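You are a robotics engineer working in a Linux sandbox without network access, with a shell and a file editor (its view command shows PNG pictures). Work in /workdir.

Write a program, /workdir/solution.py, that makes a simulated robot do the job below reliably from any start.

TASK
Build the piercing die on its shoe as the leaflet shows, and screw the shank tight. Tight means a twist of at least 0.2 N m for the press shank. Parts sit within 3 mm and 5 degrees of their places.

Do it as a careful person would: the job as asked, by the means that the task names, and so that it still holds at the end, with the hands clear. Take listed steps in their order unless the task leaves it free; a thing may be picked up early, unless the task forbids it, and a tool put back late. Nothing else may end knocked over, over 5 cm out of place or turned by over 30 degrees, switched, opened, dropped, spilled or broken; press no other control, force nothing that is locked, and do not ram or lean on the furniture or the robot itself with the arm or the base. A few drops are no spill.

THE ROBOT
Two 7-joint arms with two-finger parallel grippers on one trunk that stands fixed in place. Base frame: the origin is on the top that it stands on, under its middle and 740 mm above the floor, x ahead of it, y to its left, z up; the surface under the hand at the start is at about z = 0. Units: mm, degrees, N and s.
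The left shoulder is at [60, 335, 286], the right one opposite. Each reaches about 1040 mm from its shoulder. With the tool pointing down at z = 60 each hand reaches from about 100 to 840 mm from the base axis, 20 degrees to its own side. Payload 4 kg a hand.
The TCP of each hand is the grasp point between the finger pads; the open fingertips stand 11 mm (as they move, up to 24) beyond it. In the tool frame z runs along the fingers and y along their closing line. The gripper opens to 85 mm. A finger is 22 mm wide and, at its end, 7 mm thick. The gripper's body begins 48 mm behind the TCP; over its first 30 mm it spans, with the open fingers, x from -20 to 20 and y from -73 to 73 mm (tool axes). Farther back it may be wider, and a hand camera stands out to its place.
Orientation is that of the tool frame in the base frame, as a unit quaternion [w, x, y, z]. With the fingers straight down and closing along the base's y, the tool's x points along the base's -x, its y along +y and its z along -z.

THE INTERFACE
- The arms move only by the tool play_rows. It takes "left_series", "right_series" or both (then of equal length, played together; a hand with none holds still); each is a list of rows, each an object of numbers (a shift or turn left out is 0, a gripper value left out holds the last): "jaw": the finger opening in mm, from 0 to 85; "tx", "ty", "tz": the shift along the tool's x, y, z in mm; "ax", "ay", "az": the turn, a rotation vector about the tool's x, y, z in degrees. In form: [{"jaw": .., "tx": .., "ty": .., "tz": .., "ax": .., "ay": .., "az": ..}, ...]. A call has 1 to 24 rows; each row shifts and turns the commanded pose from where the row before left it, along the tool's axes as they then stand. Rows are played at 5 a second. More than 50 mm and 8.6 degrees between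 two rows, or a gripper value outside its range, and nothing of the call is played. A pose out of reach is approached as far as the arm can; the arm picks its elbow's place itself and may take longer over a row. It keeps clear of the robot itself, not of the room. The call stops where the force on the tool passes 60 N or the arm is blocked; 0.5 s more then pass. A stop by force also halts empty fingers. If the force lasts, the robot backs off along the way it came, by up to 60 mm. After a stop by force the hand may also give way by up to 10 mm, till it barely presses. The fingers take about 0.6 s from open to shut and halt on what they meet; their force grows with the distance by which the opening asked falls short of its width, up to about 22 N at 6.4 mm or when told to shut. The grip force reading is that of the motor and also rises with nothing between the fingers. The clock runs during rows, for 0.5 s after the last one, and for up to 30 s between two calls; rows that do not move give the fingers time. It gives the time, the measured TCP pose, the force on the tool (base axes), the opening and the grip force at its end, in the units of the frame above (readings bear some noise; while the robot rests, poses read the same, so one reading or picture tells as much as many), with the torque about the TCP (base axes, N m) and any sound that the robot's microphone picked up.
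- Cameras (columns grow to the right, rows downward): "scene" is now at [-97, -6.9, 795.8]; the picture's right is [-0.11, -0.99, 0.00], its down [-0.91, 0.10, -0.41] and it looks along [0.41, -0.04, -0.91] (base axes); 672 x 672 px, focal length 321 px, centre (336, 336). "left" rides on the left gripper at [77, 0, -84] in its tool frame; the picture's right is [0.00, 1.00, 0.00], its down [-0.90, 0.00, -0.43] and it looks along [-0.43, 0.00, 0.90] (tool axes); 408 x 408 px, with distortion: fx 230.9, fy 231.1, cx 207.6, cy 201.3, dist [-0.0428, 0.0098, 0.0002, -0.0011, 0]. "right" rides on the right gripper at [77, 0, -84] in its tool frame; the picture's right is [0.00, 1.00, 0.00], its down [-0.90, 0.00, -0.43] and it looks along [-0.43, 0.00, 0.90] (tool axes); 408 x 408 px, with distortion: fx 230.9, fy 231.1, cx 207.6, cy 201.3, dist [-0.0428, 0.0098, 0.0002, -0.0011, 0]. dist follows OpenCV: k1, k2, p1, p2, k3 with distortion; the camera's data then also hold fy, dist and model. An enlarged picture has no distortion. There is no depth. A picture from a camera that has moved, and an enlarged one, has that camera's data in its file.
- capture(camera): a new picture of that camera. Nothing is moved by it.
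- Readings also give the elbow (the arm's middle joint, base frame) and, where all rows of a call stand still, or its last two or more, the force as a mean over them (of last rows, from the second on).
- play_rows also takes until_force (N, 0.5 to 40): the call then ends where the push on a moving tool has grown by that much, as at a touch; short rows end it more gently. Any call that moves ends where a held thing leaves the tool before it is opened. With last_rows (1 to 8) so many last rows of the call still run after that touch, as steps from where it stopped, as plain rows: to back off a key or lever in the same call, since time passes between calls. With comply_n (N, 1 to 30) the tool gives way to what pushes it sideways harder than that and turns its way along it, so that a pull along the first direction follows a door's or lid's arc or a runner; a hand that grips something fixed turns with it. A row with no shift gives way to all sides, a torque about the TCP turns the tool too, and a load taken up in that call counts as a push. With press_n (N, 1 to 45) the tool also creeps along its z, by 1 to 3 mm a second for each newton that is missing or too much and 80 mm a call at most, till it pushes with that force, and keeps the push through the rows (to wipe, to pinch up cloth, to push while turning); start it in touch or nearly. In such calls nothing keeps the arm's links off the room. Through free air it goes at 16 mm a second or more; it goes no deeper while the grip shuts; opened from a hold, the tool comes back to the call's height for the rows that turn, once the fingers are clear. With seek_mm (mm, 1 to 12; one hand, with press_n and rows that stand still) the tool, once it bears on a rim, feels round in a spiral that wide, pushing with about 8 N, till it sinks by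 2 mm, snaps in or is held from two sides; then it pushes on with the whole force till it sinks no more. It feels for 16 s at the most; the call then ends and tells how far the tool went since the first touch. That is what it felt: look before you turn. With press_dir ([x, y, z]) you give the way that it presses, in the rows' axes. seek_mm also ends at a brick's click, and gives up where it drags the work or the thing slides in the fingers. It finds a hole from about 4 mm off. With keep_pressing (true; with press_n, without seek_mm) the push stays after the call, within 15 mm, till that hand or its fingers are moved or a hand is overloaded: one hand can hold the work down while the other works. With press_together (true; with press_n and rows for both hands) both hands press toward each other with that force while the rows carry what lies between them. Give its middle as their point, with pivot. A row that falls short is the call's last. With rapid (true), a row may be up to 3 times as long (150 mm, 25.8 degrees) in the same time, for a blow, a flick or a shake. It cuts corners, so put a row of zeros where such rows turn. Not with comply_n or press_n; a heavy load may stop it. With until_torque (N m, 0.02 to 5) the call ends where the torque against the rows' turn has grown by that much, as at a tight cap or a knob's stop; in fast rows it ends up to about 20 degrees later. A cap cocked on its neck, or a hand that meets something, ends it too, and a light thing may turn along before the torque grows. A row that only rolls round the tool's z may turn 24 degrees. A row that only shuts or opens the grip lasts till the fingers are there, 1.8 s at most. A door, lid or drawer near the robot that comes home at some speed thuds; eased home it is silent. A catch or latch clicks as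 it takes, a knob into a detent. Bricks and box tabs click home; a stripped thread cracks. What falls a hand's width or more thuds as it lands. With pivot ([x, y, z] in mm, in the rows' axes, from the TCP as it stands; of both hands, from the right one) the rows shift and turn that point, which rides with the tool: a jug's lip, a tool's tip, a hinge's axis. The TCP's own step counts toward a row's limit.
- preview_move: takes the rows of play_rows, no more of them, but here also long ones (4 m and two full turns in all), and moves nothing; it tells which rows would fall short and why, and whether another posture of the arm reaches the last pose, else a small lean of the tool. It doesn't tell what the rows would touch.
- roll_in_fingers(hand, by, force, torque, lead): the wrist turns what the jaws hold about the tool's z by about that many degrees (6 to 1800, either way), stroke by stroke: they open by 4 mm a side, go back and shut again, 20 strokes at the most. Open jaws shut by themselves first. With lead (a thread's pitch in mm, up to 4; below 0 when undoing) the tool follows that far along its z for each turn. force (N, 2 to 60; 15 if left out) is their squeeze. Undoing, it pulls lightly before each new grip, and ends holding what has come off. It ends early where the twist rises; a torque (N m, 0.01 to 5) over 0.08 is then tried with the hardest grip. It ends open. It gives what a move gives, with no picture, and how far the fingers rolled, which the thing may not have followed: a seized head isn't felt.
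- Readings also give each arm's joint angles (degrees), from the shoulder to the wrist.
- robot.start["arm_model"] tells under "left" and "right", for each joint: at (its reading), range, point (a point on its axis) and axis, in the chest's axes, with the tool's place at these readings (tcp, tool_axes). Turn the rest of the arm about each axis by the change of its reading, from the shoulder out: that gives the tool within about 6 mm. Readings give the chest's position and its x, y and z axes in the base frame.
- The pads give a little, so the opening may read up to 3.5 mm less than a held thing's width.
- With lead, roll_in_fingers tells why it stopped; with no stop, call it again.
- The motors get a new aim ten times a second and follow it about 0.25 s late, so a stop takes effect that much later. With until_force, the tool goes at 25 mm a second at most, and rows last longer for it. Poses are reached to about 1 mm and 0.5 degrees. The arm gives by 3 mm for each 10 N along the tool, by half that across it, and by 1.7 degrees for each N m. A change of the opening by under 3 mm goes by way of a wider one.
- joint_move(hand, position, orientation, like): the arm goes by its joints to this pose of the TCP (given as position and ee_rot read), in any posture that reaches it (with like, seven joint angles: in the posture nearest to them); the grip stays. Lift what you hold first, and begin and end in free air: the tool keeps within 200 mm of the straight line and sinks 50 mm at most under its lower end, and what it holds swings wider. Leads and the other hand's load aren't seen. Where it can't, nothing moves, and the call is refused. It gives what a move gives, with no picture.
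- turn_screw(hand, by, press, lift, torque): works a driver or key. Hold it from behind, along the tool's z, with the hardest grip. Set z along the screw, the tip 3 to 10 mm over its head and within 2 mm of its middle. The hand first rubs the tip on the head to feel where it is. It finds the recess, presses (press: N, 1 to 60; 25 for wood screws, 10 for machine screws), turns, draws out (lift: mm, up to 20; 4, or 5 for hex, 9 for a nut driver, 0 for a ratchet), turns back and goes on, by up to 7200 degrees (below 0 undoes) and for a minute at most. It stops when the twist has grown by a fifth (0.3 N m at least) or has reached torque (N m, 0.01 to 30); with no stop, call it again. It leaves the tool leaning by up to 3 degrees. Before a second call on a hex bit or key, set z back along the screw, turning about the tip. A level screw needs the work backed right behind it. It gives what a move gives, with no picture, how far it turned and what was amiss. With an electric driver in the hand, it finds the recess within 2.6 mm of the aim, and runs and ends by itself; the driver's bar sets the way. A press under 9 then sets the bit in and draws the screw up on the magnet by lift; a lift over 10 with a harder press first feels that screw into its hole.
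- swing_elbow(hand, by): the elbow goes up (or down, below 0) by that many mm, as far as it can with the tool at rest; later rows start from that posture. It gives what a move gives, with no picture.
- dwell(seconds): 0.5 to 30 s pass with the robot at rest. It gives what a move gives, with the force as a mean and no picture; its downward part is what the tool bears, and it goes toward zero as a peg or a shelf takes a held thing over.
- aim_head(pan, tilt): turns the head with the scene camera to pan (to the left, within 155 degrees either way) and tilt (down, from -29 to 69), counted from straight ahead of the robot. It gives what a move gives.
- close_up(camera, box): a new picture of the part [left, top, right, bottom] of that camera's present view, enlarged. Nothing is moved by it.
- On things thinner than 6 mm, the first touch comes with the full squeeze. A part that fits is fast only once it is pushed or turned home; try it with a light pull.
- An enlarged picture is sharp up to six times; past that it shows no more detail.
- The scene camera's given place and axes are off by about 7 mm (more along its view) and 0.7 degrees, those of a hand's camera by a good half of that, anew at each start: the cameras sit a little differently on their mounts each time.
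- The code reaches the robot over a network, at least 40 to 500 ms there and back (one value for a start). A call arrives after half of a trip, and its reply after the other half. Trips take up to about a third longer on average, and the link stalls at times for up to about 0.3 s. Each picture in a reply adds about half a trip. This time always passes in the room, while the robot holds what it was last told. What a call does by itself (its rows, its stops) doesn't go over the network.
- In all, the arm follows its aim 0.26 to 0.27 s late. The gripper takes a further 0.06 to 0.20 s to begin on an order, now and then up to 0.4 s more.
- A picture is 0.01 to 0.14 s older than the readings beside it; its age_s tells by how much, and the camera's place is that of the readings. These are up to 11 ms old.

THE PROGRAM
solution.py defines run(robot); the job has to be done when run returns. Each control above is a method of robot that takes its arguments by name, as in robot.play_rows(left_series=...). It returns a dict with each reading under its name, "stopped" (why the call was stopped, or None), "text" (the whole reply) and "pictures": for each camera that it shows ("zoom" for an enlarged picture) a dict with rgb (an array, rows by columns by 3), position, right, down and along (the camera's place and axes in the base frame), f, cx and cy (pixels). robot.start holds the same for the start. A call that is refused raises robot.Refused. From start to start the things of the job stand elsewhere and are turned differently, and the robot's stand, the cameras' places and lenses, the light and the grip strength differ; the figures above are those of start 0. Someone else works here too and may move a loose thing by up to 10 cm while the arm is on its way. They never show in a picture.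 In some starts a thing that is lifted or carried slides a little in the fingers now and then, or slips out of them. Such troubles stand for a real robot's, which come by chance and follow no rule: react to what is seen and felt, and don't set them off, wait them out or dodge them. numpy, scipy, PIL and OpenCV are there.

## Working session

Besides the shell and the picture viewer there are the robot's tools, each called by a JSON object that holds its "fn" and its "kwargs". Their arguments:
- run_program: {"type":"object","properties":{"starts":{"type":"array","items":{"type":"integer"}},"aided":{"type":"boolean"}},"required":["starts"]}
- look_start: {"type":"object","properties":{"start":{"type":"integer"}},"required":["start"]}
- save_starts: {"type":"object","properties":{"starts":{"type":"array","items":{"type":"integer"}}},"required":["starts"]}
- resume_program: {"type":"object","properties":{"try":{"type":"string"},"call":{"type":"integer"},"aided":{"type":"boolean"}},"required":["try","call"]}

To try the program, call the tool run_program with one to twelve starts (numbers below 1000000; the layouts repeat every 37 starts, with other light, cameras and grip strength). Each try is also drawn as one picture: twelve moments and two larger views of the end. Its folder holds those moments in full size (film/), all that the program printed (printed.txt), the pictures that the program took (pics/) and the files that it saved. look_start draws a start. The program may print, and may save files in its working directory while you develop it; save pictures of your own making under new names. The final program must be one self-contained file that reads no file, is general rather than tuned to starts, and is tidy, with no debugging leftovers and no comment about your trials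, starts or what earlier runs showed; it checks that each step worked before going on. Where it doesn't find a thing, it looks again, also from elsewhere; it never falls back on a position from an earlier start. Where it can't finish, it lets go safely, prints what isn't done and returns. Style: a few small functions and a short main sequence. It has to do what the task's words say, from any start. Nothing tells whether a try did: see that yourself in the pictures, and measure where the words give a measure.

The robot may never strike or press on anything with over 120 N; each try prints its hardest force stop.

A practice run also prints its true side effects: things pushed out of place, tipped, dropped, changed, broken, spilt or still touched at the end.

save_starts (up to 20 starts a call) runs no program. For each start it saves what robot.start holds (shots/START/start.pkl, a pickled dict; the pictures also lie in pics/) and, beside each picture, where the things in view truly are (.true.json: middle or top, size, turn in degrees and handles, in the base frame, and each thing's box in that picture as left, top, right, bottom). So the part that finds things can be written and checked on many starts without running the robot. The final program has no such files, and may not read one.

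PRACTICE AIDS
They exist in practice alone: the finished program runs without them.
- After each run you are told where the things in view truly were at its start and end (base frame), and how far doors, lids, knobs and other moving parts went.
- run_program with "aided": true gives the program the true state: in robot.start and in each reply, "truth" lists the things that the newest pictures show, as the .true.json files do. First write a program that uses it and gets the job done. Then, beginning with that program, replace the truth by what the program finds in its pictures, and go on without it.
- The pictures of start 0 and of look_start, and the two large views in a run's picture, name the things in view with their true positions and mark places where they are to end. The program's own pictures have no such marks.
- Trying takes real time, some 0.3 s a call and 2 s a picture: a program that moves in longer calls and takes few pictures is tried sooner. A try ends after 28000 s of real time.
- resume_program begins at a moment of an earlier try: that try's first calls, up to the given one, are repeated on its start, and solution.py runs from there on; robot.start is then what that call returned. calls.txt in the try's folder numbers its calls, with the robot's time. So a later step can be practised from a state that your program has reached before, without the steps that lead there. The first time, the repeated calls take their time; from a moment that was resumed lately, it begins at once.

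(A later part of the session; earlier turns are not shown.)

```bash
cd /workdir; cat dev/p3_hand.py dev/p4_camera.py
```

```text
# ---------------------------------------------------------------- moving

class Hand(Reach):
    """One arm with its gripper and its camera."""

    def __init__(self, robot, name, scene):
        super().__init__(1 if name == "left" else -1, scene)
        self.robot, self.name = robot, name
        self.signs = np.array([-1, 1, 1, 1, 1, 1, 1] if name == "left" else [1, 1, -1, 1, -1, 1, -1])
        self.part = self.grip = None        # what it holds, and that part's pose in the tool frame
        self.dice = np.random.default_rng(0)
        self.read(robot.start)
        self.camera = Camera(robot, name)
        self.mount = inv(self.pose) @ self.camera.lens.given

    def read(self, reply):
        w, x, y, z = reply[f"{self.name}_ee_rot"]
        self.pose = shift(*reply[f"{self.name}_position"])
        self.pose[:3, :3] = Rotation.from_quat([x, y, z, w]).as_matrix()
        self.joints = self.signs * reply[f"{self.name}_joint angles"]
        self.opening = reply[f"{self.name}_opening"]
        self.force = np.array(reply[f"{self.name}_contact_force"])
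        return reply

    def play(self, rows, **options):
        return self.read(self.robot.play_rows(**{f"{self.name}_series": rows}, **options))

    def look(self, points=None):
        """A picture of the hand camera; an enlarged one if it is to show some points."""
        blinds = finger_solids(self.pose, self.opening)
        if points is None:
            return self.camera.whole(blinds)
        return self.camera.close_up(self.pose @ self.mount, points, blinds)

    def jaws(self, opening):
        self.play([{"jaw": float(np.clip(opening, 0, 85))}])

    def glide(self, goal, step=40, gain=1.0, **options):
        """Go straight to a pose; tell whether the hand got there without a stop."""
        move = inv(self.pose) @ goal
        way, twist = gain * move[:3, 3], gain * rotvec(move)
        count = int(max(np.linalg.norm(way) / step, np.linalg.norm(twist) / 6)) + 1
        steps = [[*way @ turn(*twist * i / count)[:3, :3], *twist] for i in range(count)]
        rows = [{key: float(value / count) for key, value in zip(("tx", "ty", "tz", "ax", "ay", "az"), each)}
                for each in steps]
        return not any(self.play(rows[i:i + 24], **options)["stopped"] for i in range(0, count, 24))

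    def go(self, goal, step=40, **options):
        if not self.glide(goal, step, **options) or apart(self.pose, goal) > 8:
            raise Trouble(f"the {self.name} hand was held up on its way")

    def settle(self, goal):
        """Take out what is left of the way to a pose close by."""
        for _ in range(3):
            if apart(self.pose, goal) < 0.35 and np.linalg.norm(rotvec(inv(self.pose) @ goal)) < 0.3:
                return
            self.glide(goal, gain=0.7)

    def rise(self, height):
        """Go straight up till the fingertips and what they hold are at least that high."""
        balls = self.balls()
        lowest = (apply(self.pose, balls[:, :3])[:, 2] - balls[:, 3]).min()
        if lowest < height - 3:
            self.glide(shift(z=height - lowest) @ self.pose)

    def balls(self):
        balls = gripper_balls(self.opening)
        return np.vstack([balls, balls_of(self.part.kind, self.grip)]) if self.part else balls

    def gaps(self, path, solids):
        """How far arm, gripper and load keep from the solids at each posture of a path."""
        tools, links = forward(self.shoulder, path)
        return np.minimum(clearance(tools, self.balls(), solids), distance(links, solids).min(1) - LINK)

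    def route(self, goal, solids):
        """Postures that lead to the goal with room to spare; detours are drawn at random."""
        line = np.linspace(self.joints, goal, 4)
        floor = [solid(shift(), -200, 75, 5000, 5000)]
        for spread in np.linspace(0, 7, 500) ** 2:
            stops = line.copy()
            stops[1:3] += spread * (self.dice.normal(size=7) + self.dice.normal(size=(2, 7)) / 2) / 2
            stops[1:3] = stops[1:3].clip(-LIMITS, LIMITS)
            path = np.vstack([np.linspace(a, b, 16)[:-1] for a, b in zip(stops, stops[1:])] + [goal])
            gaps = self.gaps(path, solids + floor)
            walked = np.r_[0, np.abs(np.diff(path, axis=0))[:, :6].max(1).cumsum()]
            need = np.minimum(gaps[0] - 4 + walked / 2, gaps[-1] - 4 + (walked[-1] - walked) / 2).clip(max=30)
            if (gaps >= need).all():
                return [stop for a, b in zip(stops, stops[1:]) for stop in self.split(a, b)] if spread \
                    else self.split(self.joints, goal)
        raise Trouble(f"the {self.name} arm finds no free way")

    def split(self, start, end):
        """A move of the joints, cut into pieces over which the tool goes nearly straight."""
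        spots = forward(self.shoulder, np.linspace(start, end, 9))[0][:, :3, 3]
        bulge = np.linalg.norm(spots - np.linspace(spots[0], spots[-1], 9), axis=1).max()
        if bulge < 110 and spots[:, 2].min() > spots[[0, -1], 2].min() - 25:
            return [end]
        return self.split(start, (start + end) / 2) + self.split((start + end) / 2, end)

    def travel(self, joints, pose=None, solids=None):
        """Go by the joints to a posture, and there to the exact pose if one is given."""
        solids = solids or self.room() + self.scene.solids(but=self.part)
        for _ in range(4):
            stops = self.route(joints, solids)
            poses = list(forward(self.shoulder, np.array(stops))[0])
            if pose is not None:
                poses[-1] = pose
            try:
                if all(self.swing(stop, at) for stop, at in zip(stops, poses)):
                    return
            except self.robot.Refused:
                continue
        raise Trouble(f"the {self.name} arm did not get where it was sent")

    def swing(self, joints, pose):
        x, y, z, w = Rotation.from_matrix(pose[:3, :3]).as_quat()
        reply = self.read(self.robot.joint_move(
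            hand=self.name, position=pose[:3, 3].tolist(), orientation=[float(w), float(x), float(y), float(z)],
            like=(self.signs * joints).tolist()))
        if reply["stopped"]:
            raise Trouble(f"the {self.name} arm was stopped: {reply['stopped']}")
        return np.abs(self.joints - joints).max() < 30

    def park(self, solids=None):
        if np.abs(self.joints - PARKED).max() > 15:
            self.travel(PARKED, solids=solids)


# ---------------------------------------------------------------- pictures

def pose_of(picture):
    pose = shift(*picture["position"])
    pose[:3, :3] = Rotation.from_matrix(np.array([picture[k] for k in ("right", "down", "along")]).T).as_matrix()
    return pose


class View:
    """A picture with the lens and the pose of its camera; fix takes the given pose to the true one."""

    def __init__(self, picture, fix, blinds=()):
        self.rgb, self.blinds = picture["rgb"].astype(np.float32), list(blinds)
        self.given = pose_of(picture)
        self.pose = self.given @ fix
        self.focal = np.array([picture["f"], picture.get("fy", picture["f"])])
        self.centre = np.array([picture["cx"], picture["cy"]]) - 0.5
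        self.bend = picture.get("dist", np.zeros(5))
        self.blurred = {}

    def project(self, points, pose=None):
        pose = self.pose if pose is None else pose
        ahead = (points - pose[:3, 3]) @ pose[:3, :3]
        x, y = (np.clip(ahead[..., i] / ahead[..., 2].clip(1), -1.5, 1.5) for i in (0, 1))
        k1, k2, p1, p2, k3 = self.bend
        r2 = x * x + y * y
        gain = 1 + r2 * (k1 + r2 * (k2 + r2 * k3))
        bent = (x * gain + 2 * p1 * x * y + p2 * (r2 + 2 * x * x), y * gain + 2 * p2 * x * y + p1 * (r2 + 2 * y * y))
        return np.stack(bent, -1) * self.focal + self.centre

    def shows(self, pixels):
        return ((pixels > 3) & (pixels < np.array(self.rgb.shape[1::-1]) - 4)).all(-1)

    def scale(self, point):
        """Pixels to the millimetre at a point."""
        return self.focal[0] / max(50, (point - self.pose[:3, 3]) @ self.pose[:3, 2])

    @cached_property
    def colours(self):
        """For each colour, how well each pixel fits it, from 0 to 1."""
        red, green, blue = np.log(cv2.GaussianBlur(self.rgb, (0, 0), 1) + 6).transpose(2, 0, 1)
        warm, yellow = red - green, green - blue
        wood = ramp(warm + yellow, 0.3, 0.5) * ramp(warm, 0.65, 0.5) * ramp(yellow - warm, 0.6, 0.4) * ramp(warm, 0.1, 0.2)
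        light = green - (np.median(green[wood > 0.5]) if wood.mean() > 0.05 else np.median(green))
        plain = ramp(np.abs(warm + yellow - 0.05), 0.55, 0.35) * ramp(np.abs(warm), 0.35, 0.2)
        return {"wood": wood, "red": ramp(warm, 0.6, 0.85), "green": ramp(warm, -0.2, -0.4) * ramp(yellow, 0, 0.15),
                "blue": ramp(yellow, -0.25, -0.45), "brass": ramp(yellow - warm, 0.3, 0.6) * ramp(warm, 0, 0.1),
                "dark": plain * ramp(light, 0, -0.3), "grey": plain * ramp(light, -0.9, -0.6),
                "light": plain * ramp(light, -0.3, 0)}

    @cached_property
    def edges(self):
        """Thin lines along the picture's edges, as vectors at twice the angle of their normals."""
        smooth = cv2.GaussianBlur(self.rgb, (0, 0), 1)
        dx, dy = (cv2.Sobel(smooth, cv2.CV_32F, *order) for order in ((1, 0), (0, 1)))
        doubled = np.dstack([(dx * dx - dy * dy).sum(2), 2 * (dx * dy).sum(2)])
        strength = np.linalg.norm(doubled, axis=2) ** 0.5 + 1e-3
        grain = 6 + 2 * np.percentile(strength, 35)
        lines = cv2.Canny(dx.astype(np.int16), dy.astype(np.int16), 0.5 * grain, 0.8 * grain, L2gradient=True) > 0
        return doubled * (lines * ramp(strength, 0.5 * grain, 2.5 * grain) / strength ** 2)[..., None]

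    def agreement(self, pixels, normals, slack):
        """How well each row of pixels lies on edges with these normals, give or take slack pixels."""
        slack = 1.2 * 1.5 ** round(max(0, np.log(slack / 1.2) / np.log(1.5)))
        if slack not in self.blurred:
            self.blurred[slack] = cv2.GaussianBlur(self.edges, (0, 0), slack) * slack * 2.5
        seen, (x, y) = sample(self.blurred[slack], pixels), np.moveaxis(normals, -1, 0)
        return (seen[..., 0] * (x * x - y * y) + seen[..., 1] * 2 * x * y).clip(-0.5, 1).mean(-1)

    def offsets(self, pixels, normals, reach):
        """How far along its normal the strongest edge lies from each pixel, and how far to trust that."""
        steps = np.arange(-reach - 2, reach + 2.1, 0.5)
        profiles = sample(self.rgb, pixels[:, None] + steps[:, None] * normals[:, None])
        slopes = np.linalg.norm(ndimage.gaussian_filter1d(profiles, 1.6, axis=1, order=1), axis=2)
        peaks = (slopes >= np.roll(slopes, 1, 1)) & (slopes > np.roll(slopes, -1, 1)) & (np.abs(steps) <= reach)
        best = np.argmax(peaks * slopes * np.exp(-(steps / reach) ** 2), 1).clip(1, len(steps) - 2)
        rows = np.arange(len(best))
        before, top, after = (slopes[rows, best + i] for i in (-1, 0, 1))
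        fine = (before - after) / np.minimum(before - 2 * top + after, -1e-6) / 4
        return steps[best] + fine.clip(-0.5, 0.5), peaks[rows, best] * ramp(top, 0.6, 2.5)


def ramp(values, none, full):
    return np.clip((values - none) / (full - none), 0, 1).astype(np.float32)


def sample(image, pixels):
    return cv2.remap(image.astype(np.float32, copy=False), pixels.astype(np.float32), None, cv2.INTER_LINEAR)


class Camera:
    def __init__(self, robot, name):
        self.robot, self.name, self.fix = robot, name, np.eye(4)
        self.lens = View(robot.start["pictures"][name], self.fix)

    def whole(self, blinds=()):
        return View(self.robot.capture(camera=self.name)["pictures"][self.name], self.fix, blinds)

    def enlarged(self, left, top, size, blinds=()):
        box = [int(left), int(top), int(left) + int(size), int(top) + int(size)]
        return View(self.robot.close_up(camera=self.name, box=box)["pictures"]["zoom"], self.fix, blinds)

    def mosaic(self, left, top, size, columns, rows):
        """One sharp picture, pieced together from enlarged ones."""
        whole, strips = self.whole(), []
        for y in range(top, top + rows * size, size):
            tiles = [self.enlarged(x, y, size) for x in range(left, left + columns * size, size)]
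            for x, tile in zip(range(left, left + columns * size, size), tiles):
                tile.rgb *= whole.rgb[y:y + size, x:x + size].mean() / tile.rgb.mean()
            tiles[0].rgb = np.hstack([tile.rgb for tile in tiles])
            strips.append(tiles[0])
        strips[0].rgb = np.vstack([strip.rgb for strip in strips])
        return whole, strips[0]

    def close_up(self, given, points, blinds=()):
        """An enlarged picture that takes in these points, when the camera's given pose is that."""
        full = len(self.lens.rgb)
        pixels = self.lens.project(points, given @ self.fix).clip(0, full)
        size = np.clip(np.ptp(pixels, axis=0).max() + 4, full / 6, full)
        left, top = ((pixels.min(0) + pixels.max(0) - size) / 2).clip(0, full - size)
        return self.enlarged(left, top, size, blinds)


def corners(kind, pose, margin):
    """Corners of a box round a thing."""
    size = np.max([(2 * s[2],) * 2 if kind.round else s[2:] for s in kind.sections], 0) / 2 + margin
    return apply(pose, np.array([(x * size[0], y * size[1], z) for x in (1, -1) for y in (1, -1)
                                 for z in (-margin / 2, kind.height + margin / 2)]))
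```

```bash
cd /workdir; cat dev/p5_see.py
```

```text
# ---------------------------------------------------------------- fitting shapes to pictures

@cache
def lines_of(kind):
    """Points and tangents along a shape's edges; a round shape is taken as seen from its +x."""
    def line(a, b, count):
        return np.c_[np.linspace(a, b, count), np.tile(np.subtract(b, a) / np.linalg.norm(np.subtract(b, a)), (count, 1))]

    lines = []
    for x, z, radius in kind.rings:
        angles = np.linspace(0, 2 * np.pi, 32 if kind.round else 16, endpoint=False)
        cos, sin = np.cos(angles), np.sin(angles)
        lines.append(np.c_[x + radius * cos, radius * sin, z + 0 * cos, -sin, cos, 0 * cos])
    for bottom, top, *size in kind.sections:
        for side in (1, -1):
            if kind.round:
                y = side * size[0]
                lines.append(line((0, y, bottom + 2), (0, y, top - 2), min(16, int((top - bottom) / 3))))
            else:
                x, y = np.array(size) / 2
                for z, count in ((top, 16), (bottom, 4)):
                    lines.append(line((9 - x, side * y, z), (x - 9, side * y, z), count))
                    lines.append(line((side * x, 9 - y, z), (side * x, y - 9, z), count * 3 // 4))
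    return np.vstack(lines)


@cache
def spots_of(kind):
    """Points on a shape that show its colour."""
    bottom, top, *size = kind.sections[-1]
    if kind.round:
        angles = np.arange(10) * np.pi / 5
        return np.c_[0.7 * size[0] * np.cos(angles), 0.7 * size[0] * np.sin(angles), top - np.arange(10) % 2 * 3 - 1]
    return np.array([(x * (size[0] / 2 - 6), y * (size[1] / 2 - 7), top) for x in np.linspace(-1, 1, 7) for y in (1, -1)])


def facing(kind, poses, eye):
    """The poses, with a round shape turned about its own axis so that its +x faces the eye."""
    if not kind.round:
        return poses
    toward = ((eye - poses[:, :3, 3])[:, None] @ poses[:, :3, :3])[:, 0]
    turned = poses.copy()
    turned[:, :3, :3] = poses[:, :3, :3] @ Rotation.from_euler("z", np.arctan2(toward[:, 1], toward[:, 0])).as_matrix()
    return turned


def in_sight(view, points, solids):
    rays = view.pose[:3, 3] - points
    rays /= np.linalg.norm(rays, axis=1)[:, None]
    along = points[:, None] + rays[:, None] * np.r_[1.5, 3:100:3, 100:260:8][:, None]
    return view.shows(view.project(points)) & (distance(along, solids + view.blinds).min(1) > -0.5)


def outline(view, kind, pose, others=()):
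    """Points on the edges that a view shows of a thing, and points a little further along these edges."""
    pose, lines = facing(kind, pose[None], view.pose[:3, 3])[0], lines_of(kind)
    points, further = apply(pose, lines[:, :3]), apply(pose, lines[:, :3] + lines[:, 3:] / 5)
    seen = in_sight(view, points, solids_of(Thing(kind, pose)) + list(others))
    return points[seen], further[seen]


def traced(view, points, further):
    """Pixels and normals of an outline."""
    pixels = view.project(points)
    along = view.project(further) - pixels
    return pixels, along[..., ::-1] * [1, -1] / (np.linalg.norm(along, axis=-1, keepdims=True) + 1e-6)


def tint(view, kind, poses):
    """How much of a kind's colour the view shows where it would be at each of the poses."""
    return sample(view.colours[kind.colour], view.project(apply(poses, spots_of(kind)))).mean(1)


def match(view, kind, pose, others=()):
    """How well a view bears out that a thing is at a pose, from 0 to 1; None if it cannot tell."""
    points, further = outline(view, kind, pose, others)
    if len(points) < 0.3 * len(lines_of(kind)):
        return None
    pixels, normals = traced(view, points, further)
    spots = apply(pose, spots_of(kind))
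    spots = spots[in_sight(view, spots, list(others))]
    colour = sample(view.colours[kind.colour], view.project(spots)[None]).mean() if len(spots) else 1
    return view.agreement(pixels[None], normals, 0.45 * view.scale(pose[:3, 3]))[0] * min(1, 0.3 + colour)


def fit(view, kind, pose, spread, others=(), axes=np.eye(3)):
    """The pose near by at which a shape fits a view best. Spread tells how far it may be shifted
    along, and turned about, each of the axes. Random trials get close; least squares do the rest."""
    frame, spread, dice = shift(*(pose @ shift(z=kind.height * 0.8))[:3, 3]), np.array(spread, float), np.random.default_rng(0)
    frame[:3, :3] = axes
    change, scale = np.zeros(6), view.scale(frame[:3, 3])

    def moved(six):
        return frame @ nudge(six) @ inv(frame)

    for share, reach in ((1, 0), (0.35, 0), (0.1, 0), (0, 3.5), (0, 2.5), (0, 2)):
        points, further = outline(view, kind, moved(change) @ pose, others)
        if len(points) < 12:
            break
        pixels, normals = traced(view, points, further)
        slopes = np.stack([view.project(apply(moved(step), points)) - pixels for step in np.eye(6) / 10], -1) * 10
        if share:
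            trials = dice.uniform(-share, share, (1500, 6)) * spread
            shifts = np.einsum("pak,tk->tpa", slopes, trials)
            scores = view.agreement(pixels + shifts, normals, shifts.std() / 7 + 0.3 * scale)
            change += trials[np.argmax(scores - 0.03 * (((change + trials) / (spread + 1e-6)) ** 2).sum(1))]
        else:
            offsets, trust = view.offsets(pixels, normals, reach)
            across = np.einsum("pak,pa->pk", slopes, normals) * spread
            weights = trust / (1 + (2.5 * offsets / reach) ** 2) * 20 / len(points) / (0.3 + 0.15 * scale) ** 2
            change += spread * np.linalg.solve(across.T * weights @ across + 9 * np.eye(6),
                                               across.T * weights @ offsets - 9 * change / (spread + 1e-6))
    return moved(change) @ pose


def on_bench(kind, pose, reach):
    """The spread of a thing that rests on the bench, if it is known to about that many mm."""
    stands = kind.round and pose[2, 2] > 0.7
    return reach, reach, 0, 0, 0, 0 if stands else min(15, 4 + reach / 2)


def search(view, kind, rest, area, others, count=8):
    """Fitted poses at which a kind shows in an area, best first, with their matches. Rest is its
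    pose at the origin; area tells which of some points on the bench come into question."""
    step = 3 if kind.round else 6
    grid = np.mgrid[-150:1250:step, -800:800:step, 0:1].reshape(3, -1).T.astype(float)
    grid = grid[area(grid)]
    top = apply(rest, spots_of(kind)).mean(0)
    middle = shift(-top[0], -top[1]) @ rest
    scale = view.scale(grid.mean(0)) if len(grid) else 1
    colour = cv2.GaussianBlur(view.colours[kind.colour], (0, 0), 4 * scale)
    pixels = view.project(grid + [0, 0, top[2]]).round().astype(int)
    shown = view.shows(pixels)
    grid = grid[shown][colour[pixels[shown, 1], pixels[shown, 0]] > 0.3]
    grid = grid[distance(grid + [0, 0, top[2]], others) > 2]
    angles = [0] if kind.round and rest[2, 2] > 0.7 else range(0, 360, 8) if kind.round else range(0, 180, 5)
    poses, scores = [np.zeros((0, 4, 4))], [[]]
    for angle in angles:
        for first in range(0, len(grid), 4000):
            trials = np.tile(turn(z=angle) @ middle, (len(grid[first:first + 4000]), 1, 1))
            trials[:, :3, 3] += grid[first:first + 4000]
            trials = trials[tint(view, kind, trials) > 0.5]
            if len(trials):
                poses.append(trials)
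                scores.append(rough_match(view, kind, trials, 0.45 * step * scale))
    poses, scores, found = np.vstack(poses), np.concatenate(scores), []
    while len(found) < count and len(poses) and scores.max() > 0.12:
        pose = poses[np.argmax(scores)]
        keep = np.linalg.norm(poses[:, :3, 3] - pose[:3, 3], axis=1) > 3 * step
        poses, scores = poses[keep], scores[keep]
        if clearance(pose[None], balls_of(kind, np.eye(4)), others)[0] > -8:
            pose = fit(view, kind, pose, on_bench(kind, pose, step), others)
            found.append((match(view, kind, pose, others) or 0, pose))
    return sorted(found, key=lambda each: -each[0])


def rough_match(view, kind, poses, slack):
    """A quick measure of how well a shape fits at each of many poses."""
    poses, lines = facing(kind, poses, view.pose[:3, 3]), lines_of(kind)
    lines = lines[(lines[:, 2] > kind.height - 1) | (lines[:, 0] >= 0) & kind.round][::2]
    pixels, normals = traced(view, apply(poses, lines[:, :3]), apply(poses, lines[:, :3] + lines[:, 3:] / 5))
    return view.agreement(pixels, normals, slack) * (0.5 + tint(view, kind, poses) / 2)


def calibrate(shoe, views):
    """Find how the cameras really sit, and where the shoe really is, from their views of it."""
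    cameras, sightings = list(views), []
    for index, camera in enumerate(cameras):
        for view in views[camera]:
            pose = fit(view, SHOE, shoe.pose, (25, 25, 0, 0, 0, 3))
            pose = fit(view, SHOE, pose, (4, 4, 9, 1, 1, 1))
            if (match(view, SHOE, pose) or 1) > 0.4:
                points, further = outline(view, SHOE, pose)
                pixels, normals = traced(view, points, further)
                offsets, trust = view.offsets(pixels, normals, 2.5)
                sightings.append((index, view, apply(inv(pose), points), pixels + offsets[:, None] * normals,
                                  normals * trust[:, None] / view.scale(pose[:3, 3])))
    doubt = np.ravel([(7, 7, 12, 0.7, 0.7, 0.7) if camera.name == "scene" else (4, 4, 6, 0.4, 0.4, 0.4) for camera in cameras])

    def placed(values):
        return shift(*values[:2]) @ shoe.pose @ turn(z=values[2])

    def misses(values):
        fixes = [nudge(six) for six in values[3:].reshape(-1, 6)]
        return np.concatenate([((view.project(apply(placed(values), points), view.given @ fixes[index]) - pixels)
                                * normals).sum(1) for index, view, points, pixels, normals in sightings]
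                              + [0.3 * values[3:] / doubt])

    values = least_squares(misses, least_squares(misses, np.zeros(3 + len(doubt))).x, loss="soft_l1", f_scale=0.3).x
    res = misses(values)
    shoe.pose = placed(values)
    for camera, six in zip(cameras, values[3:].reshape(-1, 6)):
        camera.fix = nudge(six)
    return res, sightings
```

```bash
cd /workdir; cat dev/p6_job.py dev/aided.py dev/logwrap.py dev/truth.py
```

```text
# ---------------------------------------------------------------- the job

# The leaflet's steps: the part, x and z of its foot in the shoe's frame, and how far it slides in.
STEPS = ((BLOCK, 0, 25, 29), (BUTTON, 20, 25, 16), (BUTTON, -20, 25, 16), (STRIPPER, 0, 41, 13),
         (PILLAR, 78, 5, 20), (PILLAR, -78, 5, 20), (SPRING, 78, 30, 97), (SPRING, -78, 30, 97),
         (PUNCH_PLATE, 0, 80, 47), (PUNCH, 20, 49, 47), (PUNCH, -20, 49, 47), (TOP_PLATE, 0, 96, 31),
         (SHANK, 0, 96, 16))
TWIST, PITCH = 0.35, 1.5    # N m to which the shank is tightened, and the lead of its thread


class Cell:
    """The robot at its bench. The hand that is at work comes first; the other one is parked."""

    def __init__(self, robot):
        self.robot, self.scene = robot, Scene()
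        self.hands = [Hand(robot, name, self.scene) for name in ("left", "right")]
        self.head = Camera(robot, "scene")

    def use(self, hand):
        if hand is not self.hands[0]:
            self.hands[0].park()
            self.hands.reverse()
        return hand


def park_at_start(cell):
    """Park both arms before the room is known: they stay within the space that they have."""
    for hand in cell.hands:
        tools, links = forward(hand.shoulder, hand.joints[None])
        points = np.vstack([links[0], tools[0, :3, 3]])
        side = max(410, (points[:, 1] * hand.side).max() + 60)
        hand.park(TRUNK + hand.other_arm[:1] + [solid(shift(), -200, 220, 5000, 5000),
                                                solid(shift(y=hand.side * (side + 530)), 0, 2000, 5000, 1000),
                                                solid(shift(points[:, 0].max() + 650), 0, 2000, 1000, 5000)])


def views_of_shoe(hand, shoe):
    """Pictures of the bare shoe, taken with the wrist turned three ways."""
    views = []
    for roll, height in ((-90, 135), (0, 190), (90, 135)):
        tools = np.array([shift(*shoe.pose[:2, 3], height) @ turn(z=angle) @ DOWN @ turn(y=lean) @ shift(y=0)
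                          for angle in range(0, 360, 15) for lean in (0, 15, -15, 30, -30)])
        cost, joints = hand.costs(tools, 0)
        cost += np.abs(joints[:, 6] - roll) / 10 + 40 * (1 + tools[:, 2, 2])
        cost[clearance(tools, hand.balls(), hand.room() + hand.scene.solids()) < 35] = np.inf
        best = np.argmin(cost)
        if cost[best] < np.inf:
            hand.travel(joints[best], tools[best])
            views += [hand.look(corners(SHOE, shoe.pose, 25))]
            views += [hand.look(corners(BUTTON, shoe.pose @ shift(x, 0, 15), 50)) for x in (55, -55)]
    return views


def get_ready(cell):
    park_at_start(cell)
    survey(cell)
    shoe = cell.scene.all(SHOE)[0]
    calibrate(cell, {hand: views_of_shoe(cell.use(hand), shoe) for hand in list(cell.hands)})


def grasp(hand, part, pick):
    """Go down to a part from the hover, grip it and lift it."""
    grip = inv(pick.tool) @ part.pose
    hand.go(shift(z=45) @ pick.tool)
    locate(hand, part, 8)
    tool = part.pose @ inv(grip)
    if apart(tool, pick.tool) > 6:
        raise Trouble(f"the {part.kind.name} has moved")
    hand.go(shift(z=18) @ tool)
    hand.go(tool, step=6, until_force=6)
    hand.settle(tool)
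    hand.jaws(0)
    if abs(hand.opening - part.kind.width) > 4:
        hand.jaws(pick.jaw)
        raise Trouble(f"the jaws missed the {part.kind.name}")
    hand.part, hand.grip = part, inv(hand.pose) @ part.pose
    hand.grip[1, 3] = 0
    hand.go(shift(z=30) @ hand.pose, step=10)
    hand.go(shift(z=pick.hover[2, 3] - hand.pose[2, 3]) @ hand.pose, step=30)
    check_grip(hand)


def check_grip(hand):
    part = hand.part
    if hand.opening < part.kind.width - 6:
        hand.part = None
        lost(hand, part)
        raise Trouble(f"the {part.kind.name} slipped out of the fingers")
    measure_grip(hand)


def aim(hand, goal):
    """The tool pose at which the held part is let go at its goal, with the hand turned as it is."""
    tools = releases(hand.part.kind, goal, hand.grip)
    return tools[np.argmin(np.abs(tools - hand.pose)[:, :3, :3].sum((1, 2)))]


def press(hand, force, rows=({}, {}), **options):
    """Play rows while the tool pushes straight down."""
    return hand.play(list(rows), press_n=force, press_dir=(-hand.pose[2, :3]).tolist(), **options)


def put(hand, goal, depth):
    """Carry the held part over its goal, ease it down by depth, and let go."""
    part = hand.part
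    place = hand.place(part, hand.grip, goal)
    if place.tool is None:
        raise Trouble(f"the hand cannot set the {part.kind.name} down as it holds it")
    hand.travel(place.joints, place.hover)
    for _ in range(3):
        hand.go(shift(z=depth + 22) @ aim(hand, goal), step=30)
        check_grip(hand)
        tool = aim(hand, goal)
        hand.go(shift(z=depth + 4) @ tool, step=10)
        hand.settle(shift(z=depth + 4) @ tool)
        hand.glide(shift(z=-1) @ tool, step=5, until_force=7)
        note("down", hand, tool)
        if hand.pose[2, 3] > tool[2, 3] + 2 and depth:
            press(hand, 10, seek_mm=3)
            note("seek", hand, tool)
        if hand.pose[2, 3] < tool[2, 3] + max(2, depth - 12):
            break
        hand.glide(shift(z=depth + 10 + tool[2, 3] - hand.pose[2, 3]) @ hand.pose, step=8)
    else:
        raise Trouble(f"the {part.kind.name} does not go in")
    part.pose, hand.part = goal, None
    hand.jaws(place.jaw)
    hand.glide(shift(z=50) @ hand.pose, step=20)


def drag(hand, part, best):
    """Press on a flat part with closed fingertips and draw it along."""
    hand.go(shift(z=6) @ best.pick.tool)
    hand.settle(shift(z=3) @ best.pick.tool)
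    hand.glide(shift(z=-11) @ best.pick.tool, step=3, until_force=5)
    press(hand, 8)
    hand.glide(shift(*best.way) @ hand.pose, step=7, press_n=8, press_dir=(-hand.pose[2, :3]).tolist())
    part.pose = best.goal


def advance(cell, kind, seat, depth):
    """Bring a part of this kind a step nearer to the seat; tell whether it is seated now."""
    parts = [part for part in cell.scene.all(kind) if not part.seated]
    part = min(parts, key=lambda each: apart(each.pose, seat))
    best = decide(cell.hands, part, seat)
    for _ in range(3):
        hand = cell.use(best.arm)
        hand.jaws(best.pick.jaw)
        hand.travel(best.pick.joints, best.pick.hover)
        look_round(hand, part)
        best = decide(cell.hands, part, seat)
        if best.arm is hand and np.abs(best.pick.joints - hand.joints).max() < 20:
            break
    else:
        return False
    note("plan", hand, best)
    if abs(hand.opening - best.pick.jaw) > 4:
        hand.jaws(best.pick.jaw)
    if best.way is not None:
        drag(hand, part, best)
        return False
    grasp(hand, part, best.pick)
    put(hand, best.goal, depth if best.goal is seat else 0)
    part.seated = best.goal is seat and confirm(hand, part)
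    return part.seated


def clear_away(cell):
    """Set down whatever the hand holds, and lift the hand."""
    hand = cell.hands[0]
    hand.rise(CARRY - 10)
    for spot in free_spots(cell.scene, hand.part) if hand.part else ():
        if hand.place(hand.part, hand.grip, spot).tool is not None:
            put(hand, spot, 0)
            hand.rise(CARRY - 10)
            return


def mount(cell, kind, seat, depth):
    for _ in range(8):
        try:
            clear_away(cell)
            if advance(cell, kind, seat, depth):
                return
        except Trouble as trouble:
            print(f"Trying again: {trouble}.")
            note("TROUBLE " + str(trouble), cell.hands[0], None)
    raise Trouble(f"the {kind.name} could not be seated")


def tighten(cell):
    """Grip the shank from straight above and roll it home."""
    shank = cell.scene.all(SHANK)[0]
    cell.hands[0].rise(CARRY + 30)
    pick, hand = min(((hand.pick(shank, 0, height=CARRY - 20), hand) for hand in cell.hands), key=lambda o: o[0].cost)
    cell.use(hand).jaws(pick.jaw)
    hand.travel(pick.joints, pick.hover)
    hand.go(pick.tool, step=6, until_force=6)
    hand.settle(pick.tool)
    for _ in range(4):
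        reply = hand.read(cell.robot.roll_in_fingers(hand=hand.name, by=1800, torque=TWIST, lead=PITCH))
        note("roll", hand, reply)
        if reply["stopped"]:
            break
    hand.jaws(pick.jaw)
    hand.rise(CARRY + 50)
    note("end", hand, shank)


def run(robot):
    cell, steps = Cell(robot), list(STEPS)
    try:
        get_ready(cell)
        while steps:
            kind, x, z, depth = steps[0]
            mount(cell, kind, cell.scene.all(SHOE)[0].pose @ shift(x, 0, z), depth)
            steps.pop(0)
        tighten(cell)
        print("The die is built and its shank is tight.")
    except (Trouble, robot.Refused) as trouble:
        print(f"Stopped: {trouble}. Not done:", ", ".join([step[0].name for step in steps] + ["tightening the shank"]))


# ---- aided stand-ins
def tag(o, t, **k): o.robot.tag = dict(tag=t, **k)
def desc(T, name): return [([int(v) for v in t['centre']], int(t['yaw']), t['tilt']) for t in T if t['name'] == name]
def state(hand): return dict(hand=hand.name, tool=hand.pose.copy(), jaw=hand.opening, things=[(t.kind.name, t.pose.copy(), t.seated) for t in hand.scene.things])
def survey(cell):
    tag(cell, 'survey'); cell.robot.aim_head(pan=0, tilt=56); cell.head.whole(); T = cell.robot.start['truth']
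    for top in (168, 336):
        for left in (84, 252, 420): cell.head.enlarged(left, top, 168)
    cell.scene.things = [true_thing(t) for t in T] + [true_shoe(T)]
    if not cell.scene.all(CUP): cell.scene.things.insert(0, Thing(CUP, cell.scene.things[-1].pose @ shift(260, 85)))
    P('survey', len(T), 'shoe', cell.scene.things[-1].pose[:2, 3], 'clock', cell.robot.last['clock']); tag(cell, 'shoe')
def calibrate(cell, views): P('views', [len(v) for v in views.values()], 'clock', cell.robot.last['clock'])
def nearest_truth(T, kind, pose):
    c = (pose @ shift(z=kind.height / 2))[:3, 3]; ts = [t for t in T if t['name'] == kind.name]
    return min(ts, key=lambda t: np.linalg.norm(t['centre'] - c)) if ts else None
def update(thing, t):
    new = true_thing(t).pose
    if t['tilt'] > 45:
        P('   LYING', t); new = shift(*t['centre']) @ turn(z=t['yaw']) @ turn(y=90) @ shift(z=-thing.kind.height / 2)
    elif thing.kind.round: new[:3, :3] = thing.pose[:3, :3]
    if apart(new, thing.pose) > 3: P('   MOVED', thing.kind.name, thing.pose[:3, 3], '->', new[:3, 3], 'yaw', round(heading(thing.pose)), t['yaw'], 'tilt', t['tilt'])
    thing.pose = new
def look_round(hand, part):
    tag(hand, 'hover', part=part.kind.name, at=part.pose.copy(), **state(hand)); hand.look(); T = hand.robot.truth
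    hand.look(corners(part.kind, part.pose, 25))
    for thing in hand.scene.things:
        if thing.kind in (SHOE, LEAFLET) or thing.seated: continue
        t = nearest_truth(T, thing.kind, thing.pose)
        if t and (thing is part or len(hand.scene.all(thing.kind)) == 1 or apart(true_thing(t).pose, thing.pose) < 20): update(thing, t)
def locate(hand, part, reach):
    tag(hand, 'low', part=part.kind.name, at=part.pose.copy(), **state(hand)); hand.look(corners(part.kind, part.pose, 8))
    t = nearest_truth(hand.robot.truth, part.kind, part.pose)
    if t: update(part, t)
def measure_grip(hand):
    part = hand.part; at = hand.pose @ hand.grip
    tag(hand, 'held', part=part.kind.name, at=at, **state(hand)); hand.look(corners(part.kind, at, 10))
    t = nearest_truth(hand.robot.truth, part.kind, at)
    if t:
        d = t['centre'] - (at @ shift(z=part.kind.height / 2))[:3, 3]
        if np.linalg.norm(d) > 1.6 or t['tilt'] > 1:
            P('   SLID', part.kind.name, 'world', d, 'tool', d @ hand.pose[:3, :3], 'tilt', t['tilt'], 'call', hand.robot.n)
            if np.linalg.norm(d) > 1.6: hand.grip = inv(hand.pose) @ shift(*d) @ at
def lost(hand, part):
    tag(hand, 'lost', part=part.kind.name, **state(hand)); hand.look(); hand.robot.capture(camera='scene'); P('   LOST', desc(hand.robot.truth, part.kind.name), 'hand', hand.pose[:3, 3], 'call', hand.robot.n)
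    t = nearest_truth([t for t in hand.robot.truth if all(np.linalg.norm(t['centre'][:2] - o.pose[:2, 3]) > 5 for o in hand.scene.all(part.kind) if o is not part)], part.kind, hand.pose)
    if t: update(part, t)
def confirm(hand, part):
    tag(hand, 'seated', part=part.kind.name, at=part.pose.copy(), **state(hand)); hand.look(corners(part.kind, part.pose, 15))
    t = nearest_truth(hand.robot.truth, part.kind, part.pose)
    d = t['centre'] - (part.pose @ shift(z=part.kind.height / 2))[:3, 3] if t else None
    P(' seated', part.kind.name, d, t and t['tilt'], 'clock', hand.robot.last['clock'])
    return True
def note(what, hand, x):
    if what == 'plan':
        t = x.pick.tool; P('plan', hand.name[0], 'cost %.0f' % x.cost, 'at', t[:3, 3].round(), 'lean %.0f' % np.degrees(np.arccos(-t[2, 2].clip(-1, 1))), 'DRAG' if x.way is not None else 'STAGE' if x.goal[2, 3] == 0 else '')
    elif what in ('down', 'seek'):
        if what == 'seek' or abs(hand.pose[2, 3] - x[2, 3]) > 1.9: P('  ', what, hand.pose[:3, 3] - x[:3, 3], hand.force, hand.robot.last['text'].split('\n')[0][:160] if what == 'seek' else '')
    elif what == 'roll':
        P('roll', hand.pose[:3, 3], {k: v for k, v in x.items() if not k.startswith(('left', 'right', 'chest', 'head', 'text', 'truth'))}, [l for l in x['text'].split('\n') if not l.startswith(('left', 'right', 'chest', 'head'))])
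        tag(hand, 'roll', part='press shank', **state(hand)); hand.look(corners(SHANK, hand.scene.all(SHANK)[0].pose, 15)); P('   ', desc(hand.robot.truth, 'press shank'))
    elif what == 'end':
        tag(hand, 'end', **state(hand)); hand.look(); hand.look(corners(TOP_PLATE, x.pose, 20))
    else: P(what)
_run = run
def run(robot):
    robot = Logged(robot)
    try: _run(robot)
    finally: save_log()


# ---- dev logging
import pickle as _pk, time as _tm
np.set_printoptions(suppress=True, precision=1, linewidth=220)
_OUT = open('out.txt', 'w'); LOG = []
def P(*a): print(*a, file=_OUT, flush=True)
class Logged:
    def __init__(s, robot): s._r = robot; s.start = robot.start; s.Refused = robot.Refused; s.n = 0; s.truth = robot.start.get('truth'); s.last = robot.start; s.tag = None
    def __getattr__(s, name):
        f = getattr(s._r, name)
        def call(**k):
            try: r = f(**k)
            except s.Refused as e:
                P('   REFUSED', name, str(e)[:150], {a: np.round(b, 0) if isinstance(b, list) and a != 'orientation' and 'series' not in a else '' for a, b in k.items()}); LOG.append((name, k, None, s.tag)); raise
            s.n += 1
            if 'left_position' in r: s.last = r
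            if 'truth' in r: s.truth = r['truth']
            q = dict(r); q['pictures'] = {c: {**p, 'rgb': cv2.imencode('.png', p['rgb'][..., ::-1])[1].tobytes()} for c, p in r.get('pictures', {}).items()}
            LOG.append((name, k, q, s.tag))
            if r.get('stopped'): P('   stop', s.n, name, r['stopped'][:110])
            for l in r['text'].split('\n'):
                if any(w in l.lower() for w in ('sound', 'heard', 'microphone')): P('   SOUND', s.n, name, l[:150])
            if name == 'joint_move':
                d = np.array(r[k['hand'] + '_joint angles']) - k['like']
                if np.abs(d).max() > 12: P('   posture off', s.n, np.round(k['like']), np.round(d))
            return r
        return call
def save_log(): _pk.dump(LOG, open('log.pkl', 'wb'))
KINDS={k.name:k for k in (SHOE,LEAFLET,RACK,CUP,BLOCK,STRIPPER,PUNCH_PLATE,TOP_PLATE,BUTTON,PILLAR,SPRING,PUNCH,SHANK)}
def true_thing(t):
    k=KINDS[t['name']]; c=t['centre']
    if k is LEAFLET:
        return Thing(k,shift(c[0],c[1],0)@turn(z=t['yaw'])@shift(y=-96.5)@turn(x=LEAFLET_LEAN)@shift(y=148.5))
    return Thing(k,shift(c[0],c[1],t['foot_top_z'][0])@turn(z=t['yaw']))
def true_shoe(things):
    lf=[t for t in things if t['name']=='leaflet'][0]; yaw=round(lf['yaw']/45)*45
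    cup=[t for t in things if t['name']=='shank holder']
    if cup: return Thing(SHOE,shift(*cup[0]['centre'][:2])@turn(z=yaw)@shift(-260,-85))
    p=shift(*lf['centre'][:2])@turn(z=yaw)@shift(y=-234)
    p[:2,3]=np.round((p[:2,3]-40)/50)*50+40
    return Thing(SHOE,p)
```

```bash
cd /workdir; cat dev/vt.py dev/logs.py dev/mock.py; for f in /tmp/t1.py /tmp/t2.py /tmp/t4.py /tmp/t5.py /tmp/k.py; do echo "=== $f"; cat $f; done; ls shots | tr '\n' ' '; ls shots/0 shots/0/pics
```

```text
import time,sys
for f in ('p1_model','p2_plan','p4_camera','p5_see','truth','logs'): exec(open(f'/workdir/dev/{f}.py').read())
np.set_printoptions(suppress=True,precision=1,linewidth=200)
class Replay:
    def __init__(s,pics): s.p=list(pics); s.start={'pictures':{'scene':s.p[0]}}
    def capture(s,camera): return {'pictures':{camera:s.p.pop(0)}}
    def close_up(s,camera,box): return {'pictures':{'zoom':s.p.pop(0)}}
def survey_views(L):
    P=[pic(r) for n,k,r,t in L if t and t['tag']=='survey' and r and r['pictures']][:7]
    return Camera(Replay(P),'scene').mosaic(84,168,168,3,2)
def start_truth(d):
    import json,re
    return json.load(open(f"/workdir/shots/{int(re.search(r'start(\d+)',d)[1])%37}/pics/000_scene.true.json"))['things']
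def draw(view,kind,pose,im=None,col=(0,255,0),others=()):
    im=view.rgb.clip(0,255).astype(np.uint8).copy() if im is None else im
    for p in view.project(outline(view,kind,pose,others)[0]): cv2.circle(im,tuple((p*16).round().astype(int).tolist()),16,col,-1,cv2.LINE_AA,4)
    return im
class Cam:
    def __init__(s,n): s.name=n; s.fix=np.eye(4)
def tool_of(r,h):
    w,x,y,z=r[h+'_ee_rot']; p=shift(*r[h+'_position']); p[:3,:3]=Rotation.from_quat([x,y,z,w]).as_matrix(); return p
def calib(d,L):
    T=start_truth(d); ts=true_shoe(T); whole,v=survey_views(L)
    shoe=Thing(SHOE,fit(v,SHOE,ts.pose,(20,20,0,0,0,3))); cams={n:Cam(n) for n in('left','right','scene')}; views={cams['scene']:[v]}
    for n,k,r,t in L:
        if r and 'left_position' in r: last=r
        if t and t['tag']=='shoe' and n=='close_up':
            h=k['camera']; views.setdefault(cams[h],[]).append(View(pic(r),np.eye(4),finger_solids(tool_of(last,h),last[h+'_opening'])))
    out=calibrate(shoe,views); return shoe,ts,cams,out,v
def six(p): return np.r_[p[:3,3],rotvec(p)]
import pickle,cv2,numpy as np
def load(d):
    return pickle.load(open(f'/workdir/runs/{d}/log.pkl','rb'))
def pic(r):
    p=dict(next(iter(r['pictures'].values()))); p['rgb']=cv2.imdecode(np.frombuffer(p['rgb'],np.uint8),1)[...,::-1].copy(); return p
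def mont(ims,cols,out,size=None):
    if size: ims=[cv2.resize(i,(size,size),interpolation=cv2.INTER_AREA) for i in ims]
    ims=list(ims)+[np.zeros_like(ims[0])]*(-len(ims)%cols)
    cv2.imwrite(out,np.vstack([np.hstack(ims[i:i+cols]) for i in range(0,len(ims),cols)])[...,::-1])
import sys,pickle,json,os,copy,numpy as np
os.makedirs('/tmp/mock',exist_ok=True); os.chdir('/tmp/mock')
exec(open('/workdir/solution.py').read())
class Mock:
    class Refused(Exception): pass
    def __init__(s,n):
        s.start=pickle.load(open(f'/workdir/shots/{n}/start.pkl','rb')); s.T=json.load(open(f'/workdir/shots/{n}/pics/000_scene.true.json'))['things']
        s.start['truth']=copy.deepcopy(s.T); s.st={k:v for k,v in s.start.items() if k!='pictures'}; s.h={n:Hand(s,n,None) for n in('left','right')}; s.held=None; s.t=0
    def rep(s,**k):
        r=dict(s.st,text='',stopped=None,pictures={},clock=round(s.t))
        for n,h in s.h.items():
            x,y,z,w=Rotation.from_matrix(h.pose[:3,:3]).as_quat(); r.update({n+'_position':h.pose[:3,3].tolist(),n+'_ee_rot':[w,x,y,z],n+'_joint angles':(h.joints*h.signs).tolist(),n+'_opening':h.opening})
        if s.held:
            h,t,g=s.held; p=h.pose@g; t['centre']=(p@shift(z=KINDS[t['name']].height/2))[:3,3].tolist(); t['foot_top_z']=[p[2,3],0]; t['yaw']=heading(p)
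        r['truth']=copy.deepcopy(s.T); r.update(k); return r
    def play_rows(s,**k):
        n='left' if 'left_series' in k else 'right'; h=s.h[n]; s.t+=.6+.2*len(k[n+'_series'])
        for r in k[n+'_series']:
            v=[r.get(a,0) for a in('tx','ty','tz','ax','ay','az')]; assert np.linalg.norm(v[:3])<=50 and np.linalg.norm(v[3:])<=8.6; h.pose=h.pose@nudge(v)
            if 'jaw' in r:
                h.opening=r['jaw']; s.held=None
                for t in s.T:
                    if r['jaw']==0 and KINDS[t['name']].width and apart(true_thing(t).pose@shift(z=KINDS[t['name']].grip),h.pose@shift(z=18))<(15 if KINDS[t['name']].round else 55) and (not s.held or t['centre'][2]>s.held[1]['centre'][2]):
                        s.held=(h,t,inv(h.pose)@true_thing(t).pose); h.opening=KINDS[t['name']].width
        h.joints=inverse(h.shoulder,h.pose[None],h.joints[2])[0][0]; return s.rep()
    def joint_move(s,hand,position,orientation,like):
        h=s.h[hand]; w,x,y,z=orientation; h.pose=shift(*position); h.pose[:3,:3]=Rotation.from_quat([x,y,z,w]).as_matrix(); j=h.signs*like; s.t+=1+np.abs(j-h.joints).max()/22; h.joints=j; return s.rep()
    def capture(s,camera): return s.rep(pictures={camera:s.start['pictures'][camera]})
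    def close_up(s,camera,box): return s.rep(pictures={'zoom':s.start['pictures'][camera]})
    def aim_head(s,**k): return s.rep()
    def roll_in_fingers(s,**k): return s.rep(stopped='tight')
run(Mock(int(sys.argv[1]))); print(open('out.txt').read()[-int(sys.argv[2]):])
=== /tmp/t1.py
exec(open('/workdir/dev/vt.py').read())
for d in sys.argv[1:]:
    L=load(d); whole,v=survey_views(L); T=start_truth(d); things=[true_thing(t) for t in T]+[true_shoe(T)]
    area=lambda g:(g[:,0]>20)&(g[:,0]<(720 if abs(things[-1].pose[0,0])<.5 else 1100))&(np.abs(g[:,1])<(560 if abs(things[-1].pose[0,0])<.5 else 350))
    others=list(TRUNK[:2])
    for kind in (SHOE,RACK,CUP,TOP_PLATE,STRIPPER,PUNCH_PLATE,BLOCK,SPRING,BUTTON,PILLAR,SHANK,PUNCH):
        t0=time.time(); o=[x for x in others] if kind is not PILLAR else TRUNK[:2]
        f=search(v,kind,shift(z=13 if kind is PILLAR else 0),area,o,6)
        tr=[t.pose for t in things if t.kind is kind]
        print(d[4:],kind.name.ljust(15),'%.1fs'%(time.time()-t0),' '.join('%.2f/%.0f'%(m,min([apart(p,q) for q in tr]+[999])) for m,p in f))
        for m,p in f[:max(1,len(tr))]: others+=solids_of(Thing(kind,p))
=== /tmp/t2.py
exec(open('/workdir/dev/vt.py').read())
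np.set_printoptions(precision=2)
acc={}
for d in sys.argv[1:]:
    L=load(d); shoe,ts,cams,(res,S),v=calib(d,L)
    print(d,'shoe err',six(inv(ts.pose)@shoe.pose)[[0,1,5]],'n',len(S),'res',np.percentile(np.abs(res),[50,90]),*[six(c.fix) for c in cams.values()])
    i=0
    for index,view,pts,pix,nor in S:
        r=res[i:i+len(pts)]; i+=len(pts)
        if index==0: continue
        W=apply(shoe.pose,pts); eye=apply(inv(shoe.pose),view.pose[None,:3,3])[0]
        for p,w,e,n in zip(pts,W,r,nor):
            if np.linalg.norm(n)<1e-3: continue
            if abs(p[1])>54: key='long'; o=np.array([0,np.sign(p[1]),0])
            elif abs(p[0])>107: key='end'; o=np.array([np.sign(p[0]),0,0])
            else: c=78 if abs(p[0])>50 else 20; key='hole%d'%c; o=p-[np.sign(p[0])*c,0,p[2]]; o/=np.linalg.norm(o)
            sg=np.sign((view.project(w+shoe.pose[:3,:3]@o*.1)-view.project(w))@n)
            key+=('bot' if p[2]<1 else 'top')+('near' if o@(eye-p)>10 else 'far' if o@(eye-p)<-10 else 'side')
            acc.setdefault(key,[]).append(-e*sg)
for k in sorted(acc): print(k,len(acc[k]),np.percentile(acc[k],[15,50,85]))
=== /tmp/t4.py
exec(open('/workdir/dev/vt.py').read())
np.set_printoptions(precision=1)
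acc={}; ims={}; RES={}
for d in sys.argv[1:]:
    L=load(d); shoe,ts,cams,(res,S),v=calib(d,L)
    for n,k,r,t in L:
        if t and n=='close_up' and t['tag'] in('hover','low','held','seated'):
            kind=KINDS[t['part']]; view=View(pic(r),cams[t['hand']].fix,finger_solids(t['tool'],t['jaw'])); at=t['at']
            c=(at@shift(z=kind.height/2))[:3,3]; tr=min([x for x in r['truth'] if x['name']==kind.name],key=lambda x:np.linalg.norm(x['centre']-c))
            others=[s for nm,p,se in t['things'] if nm!='leaflet' and not(nm==kind.name and apart(p,at)<2) for s in solids_of(Thing(KINDS[nm],p))] if t['tag']!='held' else []
            if t['tag']=='held': p=fit(view,kind,at,(0.6,0.6,12,0.3,0.3,0 if kind.round else .5))
            elif t['tag']=='seated': p=fit(view,kind,at,(1,1,12,0.3,0.3,0 if kind.round else .5),others)
            else:
                rg=15 if t['tag']=='hover' else 6; p=fit(view,kind,shift(.6*rg,-.5*rg)@at,on_bench(kind,at,rg),others)
            e=(p@shift(z=kind.height/2))[:3,3]-tr['centre']; x=t['tool'][:3,0]*[1,1,0]; x/=np.linalg.norm(x); y=np.cross(x,[0,0,1])
            m=match(view,kind,p,others); acc.setdefault((kind.name,t['tag']),[]).append([e@x,e@y,e[2],10*(m if m is not None else -1)])
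            ims.setdefault((kind.name,t['tag']),[]).append(draw(view,kind,p,others=others))
for k in sorted(acc):
    a=np.array(acc[k]); print(k[0][-10:].ljust(10),k[1].ljust(6),len(a),'mean',a.mean(0),'min',a.min(0),'max',a.max(0))
pickle.dump(ims,open('/tmp/ims.pkl','wb'))
=== /tmp/t5.py
exec(open('/workdir/dev/vt.py').read())
np.set_printoptions(precision=2)
acc={}
for d in sys.argv[1:]:
    L=load(d); shoe,ts,cams,(res,S),v=calib(d,L)
    for n,k,r,t in L:
        if t and n=='close_up' and t['tag'] in('low','hover'):
            kind=KINDS[t['part']]; view=View(pic(r),cams[t['hand']].fix,finger_solids(t['tool'],t['jaw'])); at=t['at']
            p=fit(view,kind,at,on_bench(kind,at,4)); sc=view.scale(p[:3,3])
            pts,fu=outline(view,kind,p); pix,nor=traced(view,pts,fu); off,tr=view.offsets(pix,nor,max(3,1.5*sc))
            loc=apply(inv(p),pts); eye=apply(inv(p),view.pose[None,:3,3])[0]
            for q,w,e,nn,g in zip(loc,pts,off,nor,tr):
                if g<.3: continue
                key=None
                for x,z,rad in kind.rings:
                    if abs(q[2]-z)<.01 and abs(np.hypot(q[0]-x,q[1])-rad)<.01: key='ring%g,%g,%g'%(abs(x),z,rad); o=(q-[x,0,z])/rad
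                if key is None:
                    if kind.round: key='sil%.1f'%np.hypot(*q[:2]); o=q*[1,1,0]/np.hypot(*q[:2])
                    elif abs(q[1])>kind.sections[0][3]/2-2: key='long%.0f'%q[2]; o=np.array([0,np.sign(q[1]),0])
                    else: key='end%.0f'%q[2]; o=np.array([np.sign(q[0]),0,0])
                s=(view.project(w+p[:3,:3]@o*.1)-view.project(w))@nn*10
                f=o@(eye-q)/np.linalg.norm(eye-q)
                acc.setdefault(kind.name,{}).setdefault(key,{}).setdefault('n' if f>.15 else 'f' if f<-.15 else 's',[]).append(e/s)
for k in acc: print(k,' | '.join(key+' '+' '.join('%s%+.2f'%(c,np.median(v)) for c,v in sorted(acc[k][key].items()) if len(v)>5) for key in sorted(acc[k])))
=== /tmp/k.py
for f in ('p1_model','p2_plan','truth'): exec(open(f'/workdir/dev/{f}.py').read())
import json,time,sys
np.set_printoptions(suppress=True,precision=0,linewidth=200)
for s in map(int,sys.argv[1:]):
    T=json.load(open(f'/workdir/shots/{s}/pics/000_scene.true.json'))['things']
    sc=Scene(); sc.things=[true_thing(t) for t in T]+[true_shoe(T)]; shoe=sc.things[-1]
    if not sc.all(CUP): sc.things.append(Thing(CUP,shoe.pose@shift(260,85,0)))
    arms=[Reach(1,sc),Reach(-1,sc)]; out=[]; t0=time.time()
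    for kind,x,z,depth in STEPS:
        seat=shoe.pose@shift(x,0,z); res=[]
        for part in sc.all(kind):
            if not part.seated: res.append((plan(arms,part,seat),part))
        p,part=min(res,key=lambda r:r[0].cost)
        nm=kind.name.split()[-1][:3] if kind not in(PUNCH_PLATE,TOP_PLATE) else kind.name[0]+'pl'
        if p.arm is None:
            p=plan(arms,part,None)
            if p.arm: out.append(f"{nm}:**stage**")
            else:
                t1=time.time()
                try: t,way=plan_drag(arms,part,seat); out.append(f"{nm}:**drag{way[:2]} lean{np.degrees(np.arccos(-t.pick.tool[2,2])):.0f} {time.time()-t1:.0f}s**")
                except Trouble: out.append(f"{nm}:**NONE**")
        else:
            ln=np.degrees(np.arccos(-p.pick.tool[2,2].clip(-1,1)))
            off=(inv(part.pose)@p.pick.tool@shift(z=20))[0,3]
            if ln>35 or p.cost>8: out.append(f"{nm}:{'L' if p.arm.side>0 else 'R'}{ln:.0f}/{off:.0f}/{p.cost:.0f}")
            p.arm.joints=p.pick.joints
            arms=[p.arm]+[a for a in arms if a is not p.arm]
        part.pose=seat; part.seated=True
    print(s,shoe.pose[:2,3],'%.0fs'%(time.time()-t0),' '.join(out),flush=True)
0 1 10 11 12 13 14 15 16 17 18 19 2 3 4 5 6 7 8 9 shots/0:
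pics
start.pkl

shots/0/pics:
000_left.json
000_left.png
000_left.true.json
000_right.json
000_right.png
000_right.true.json
000_scene.json
000_scene.png
000_scene.true.json
```

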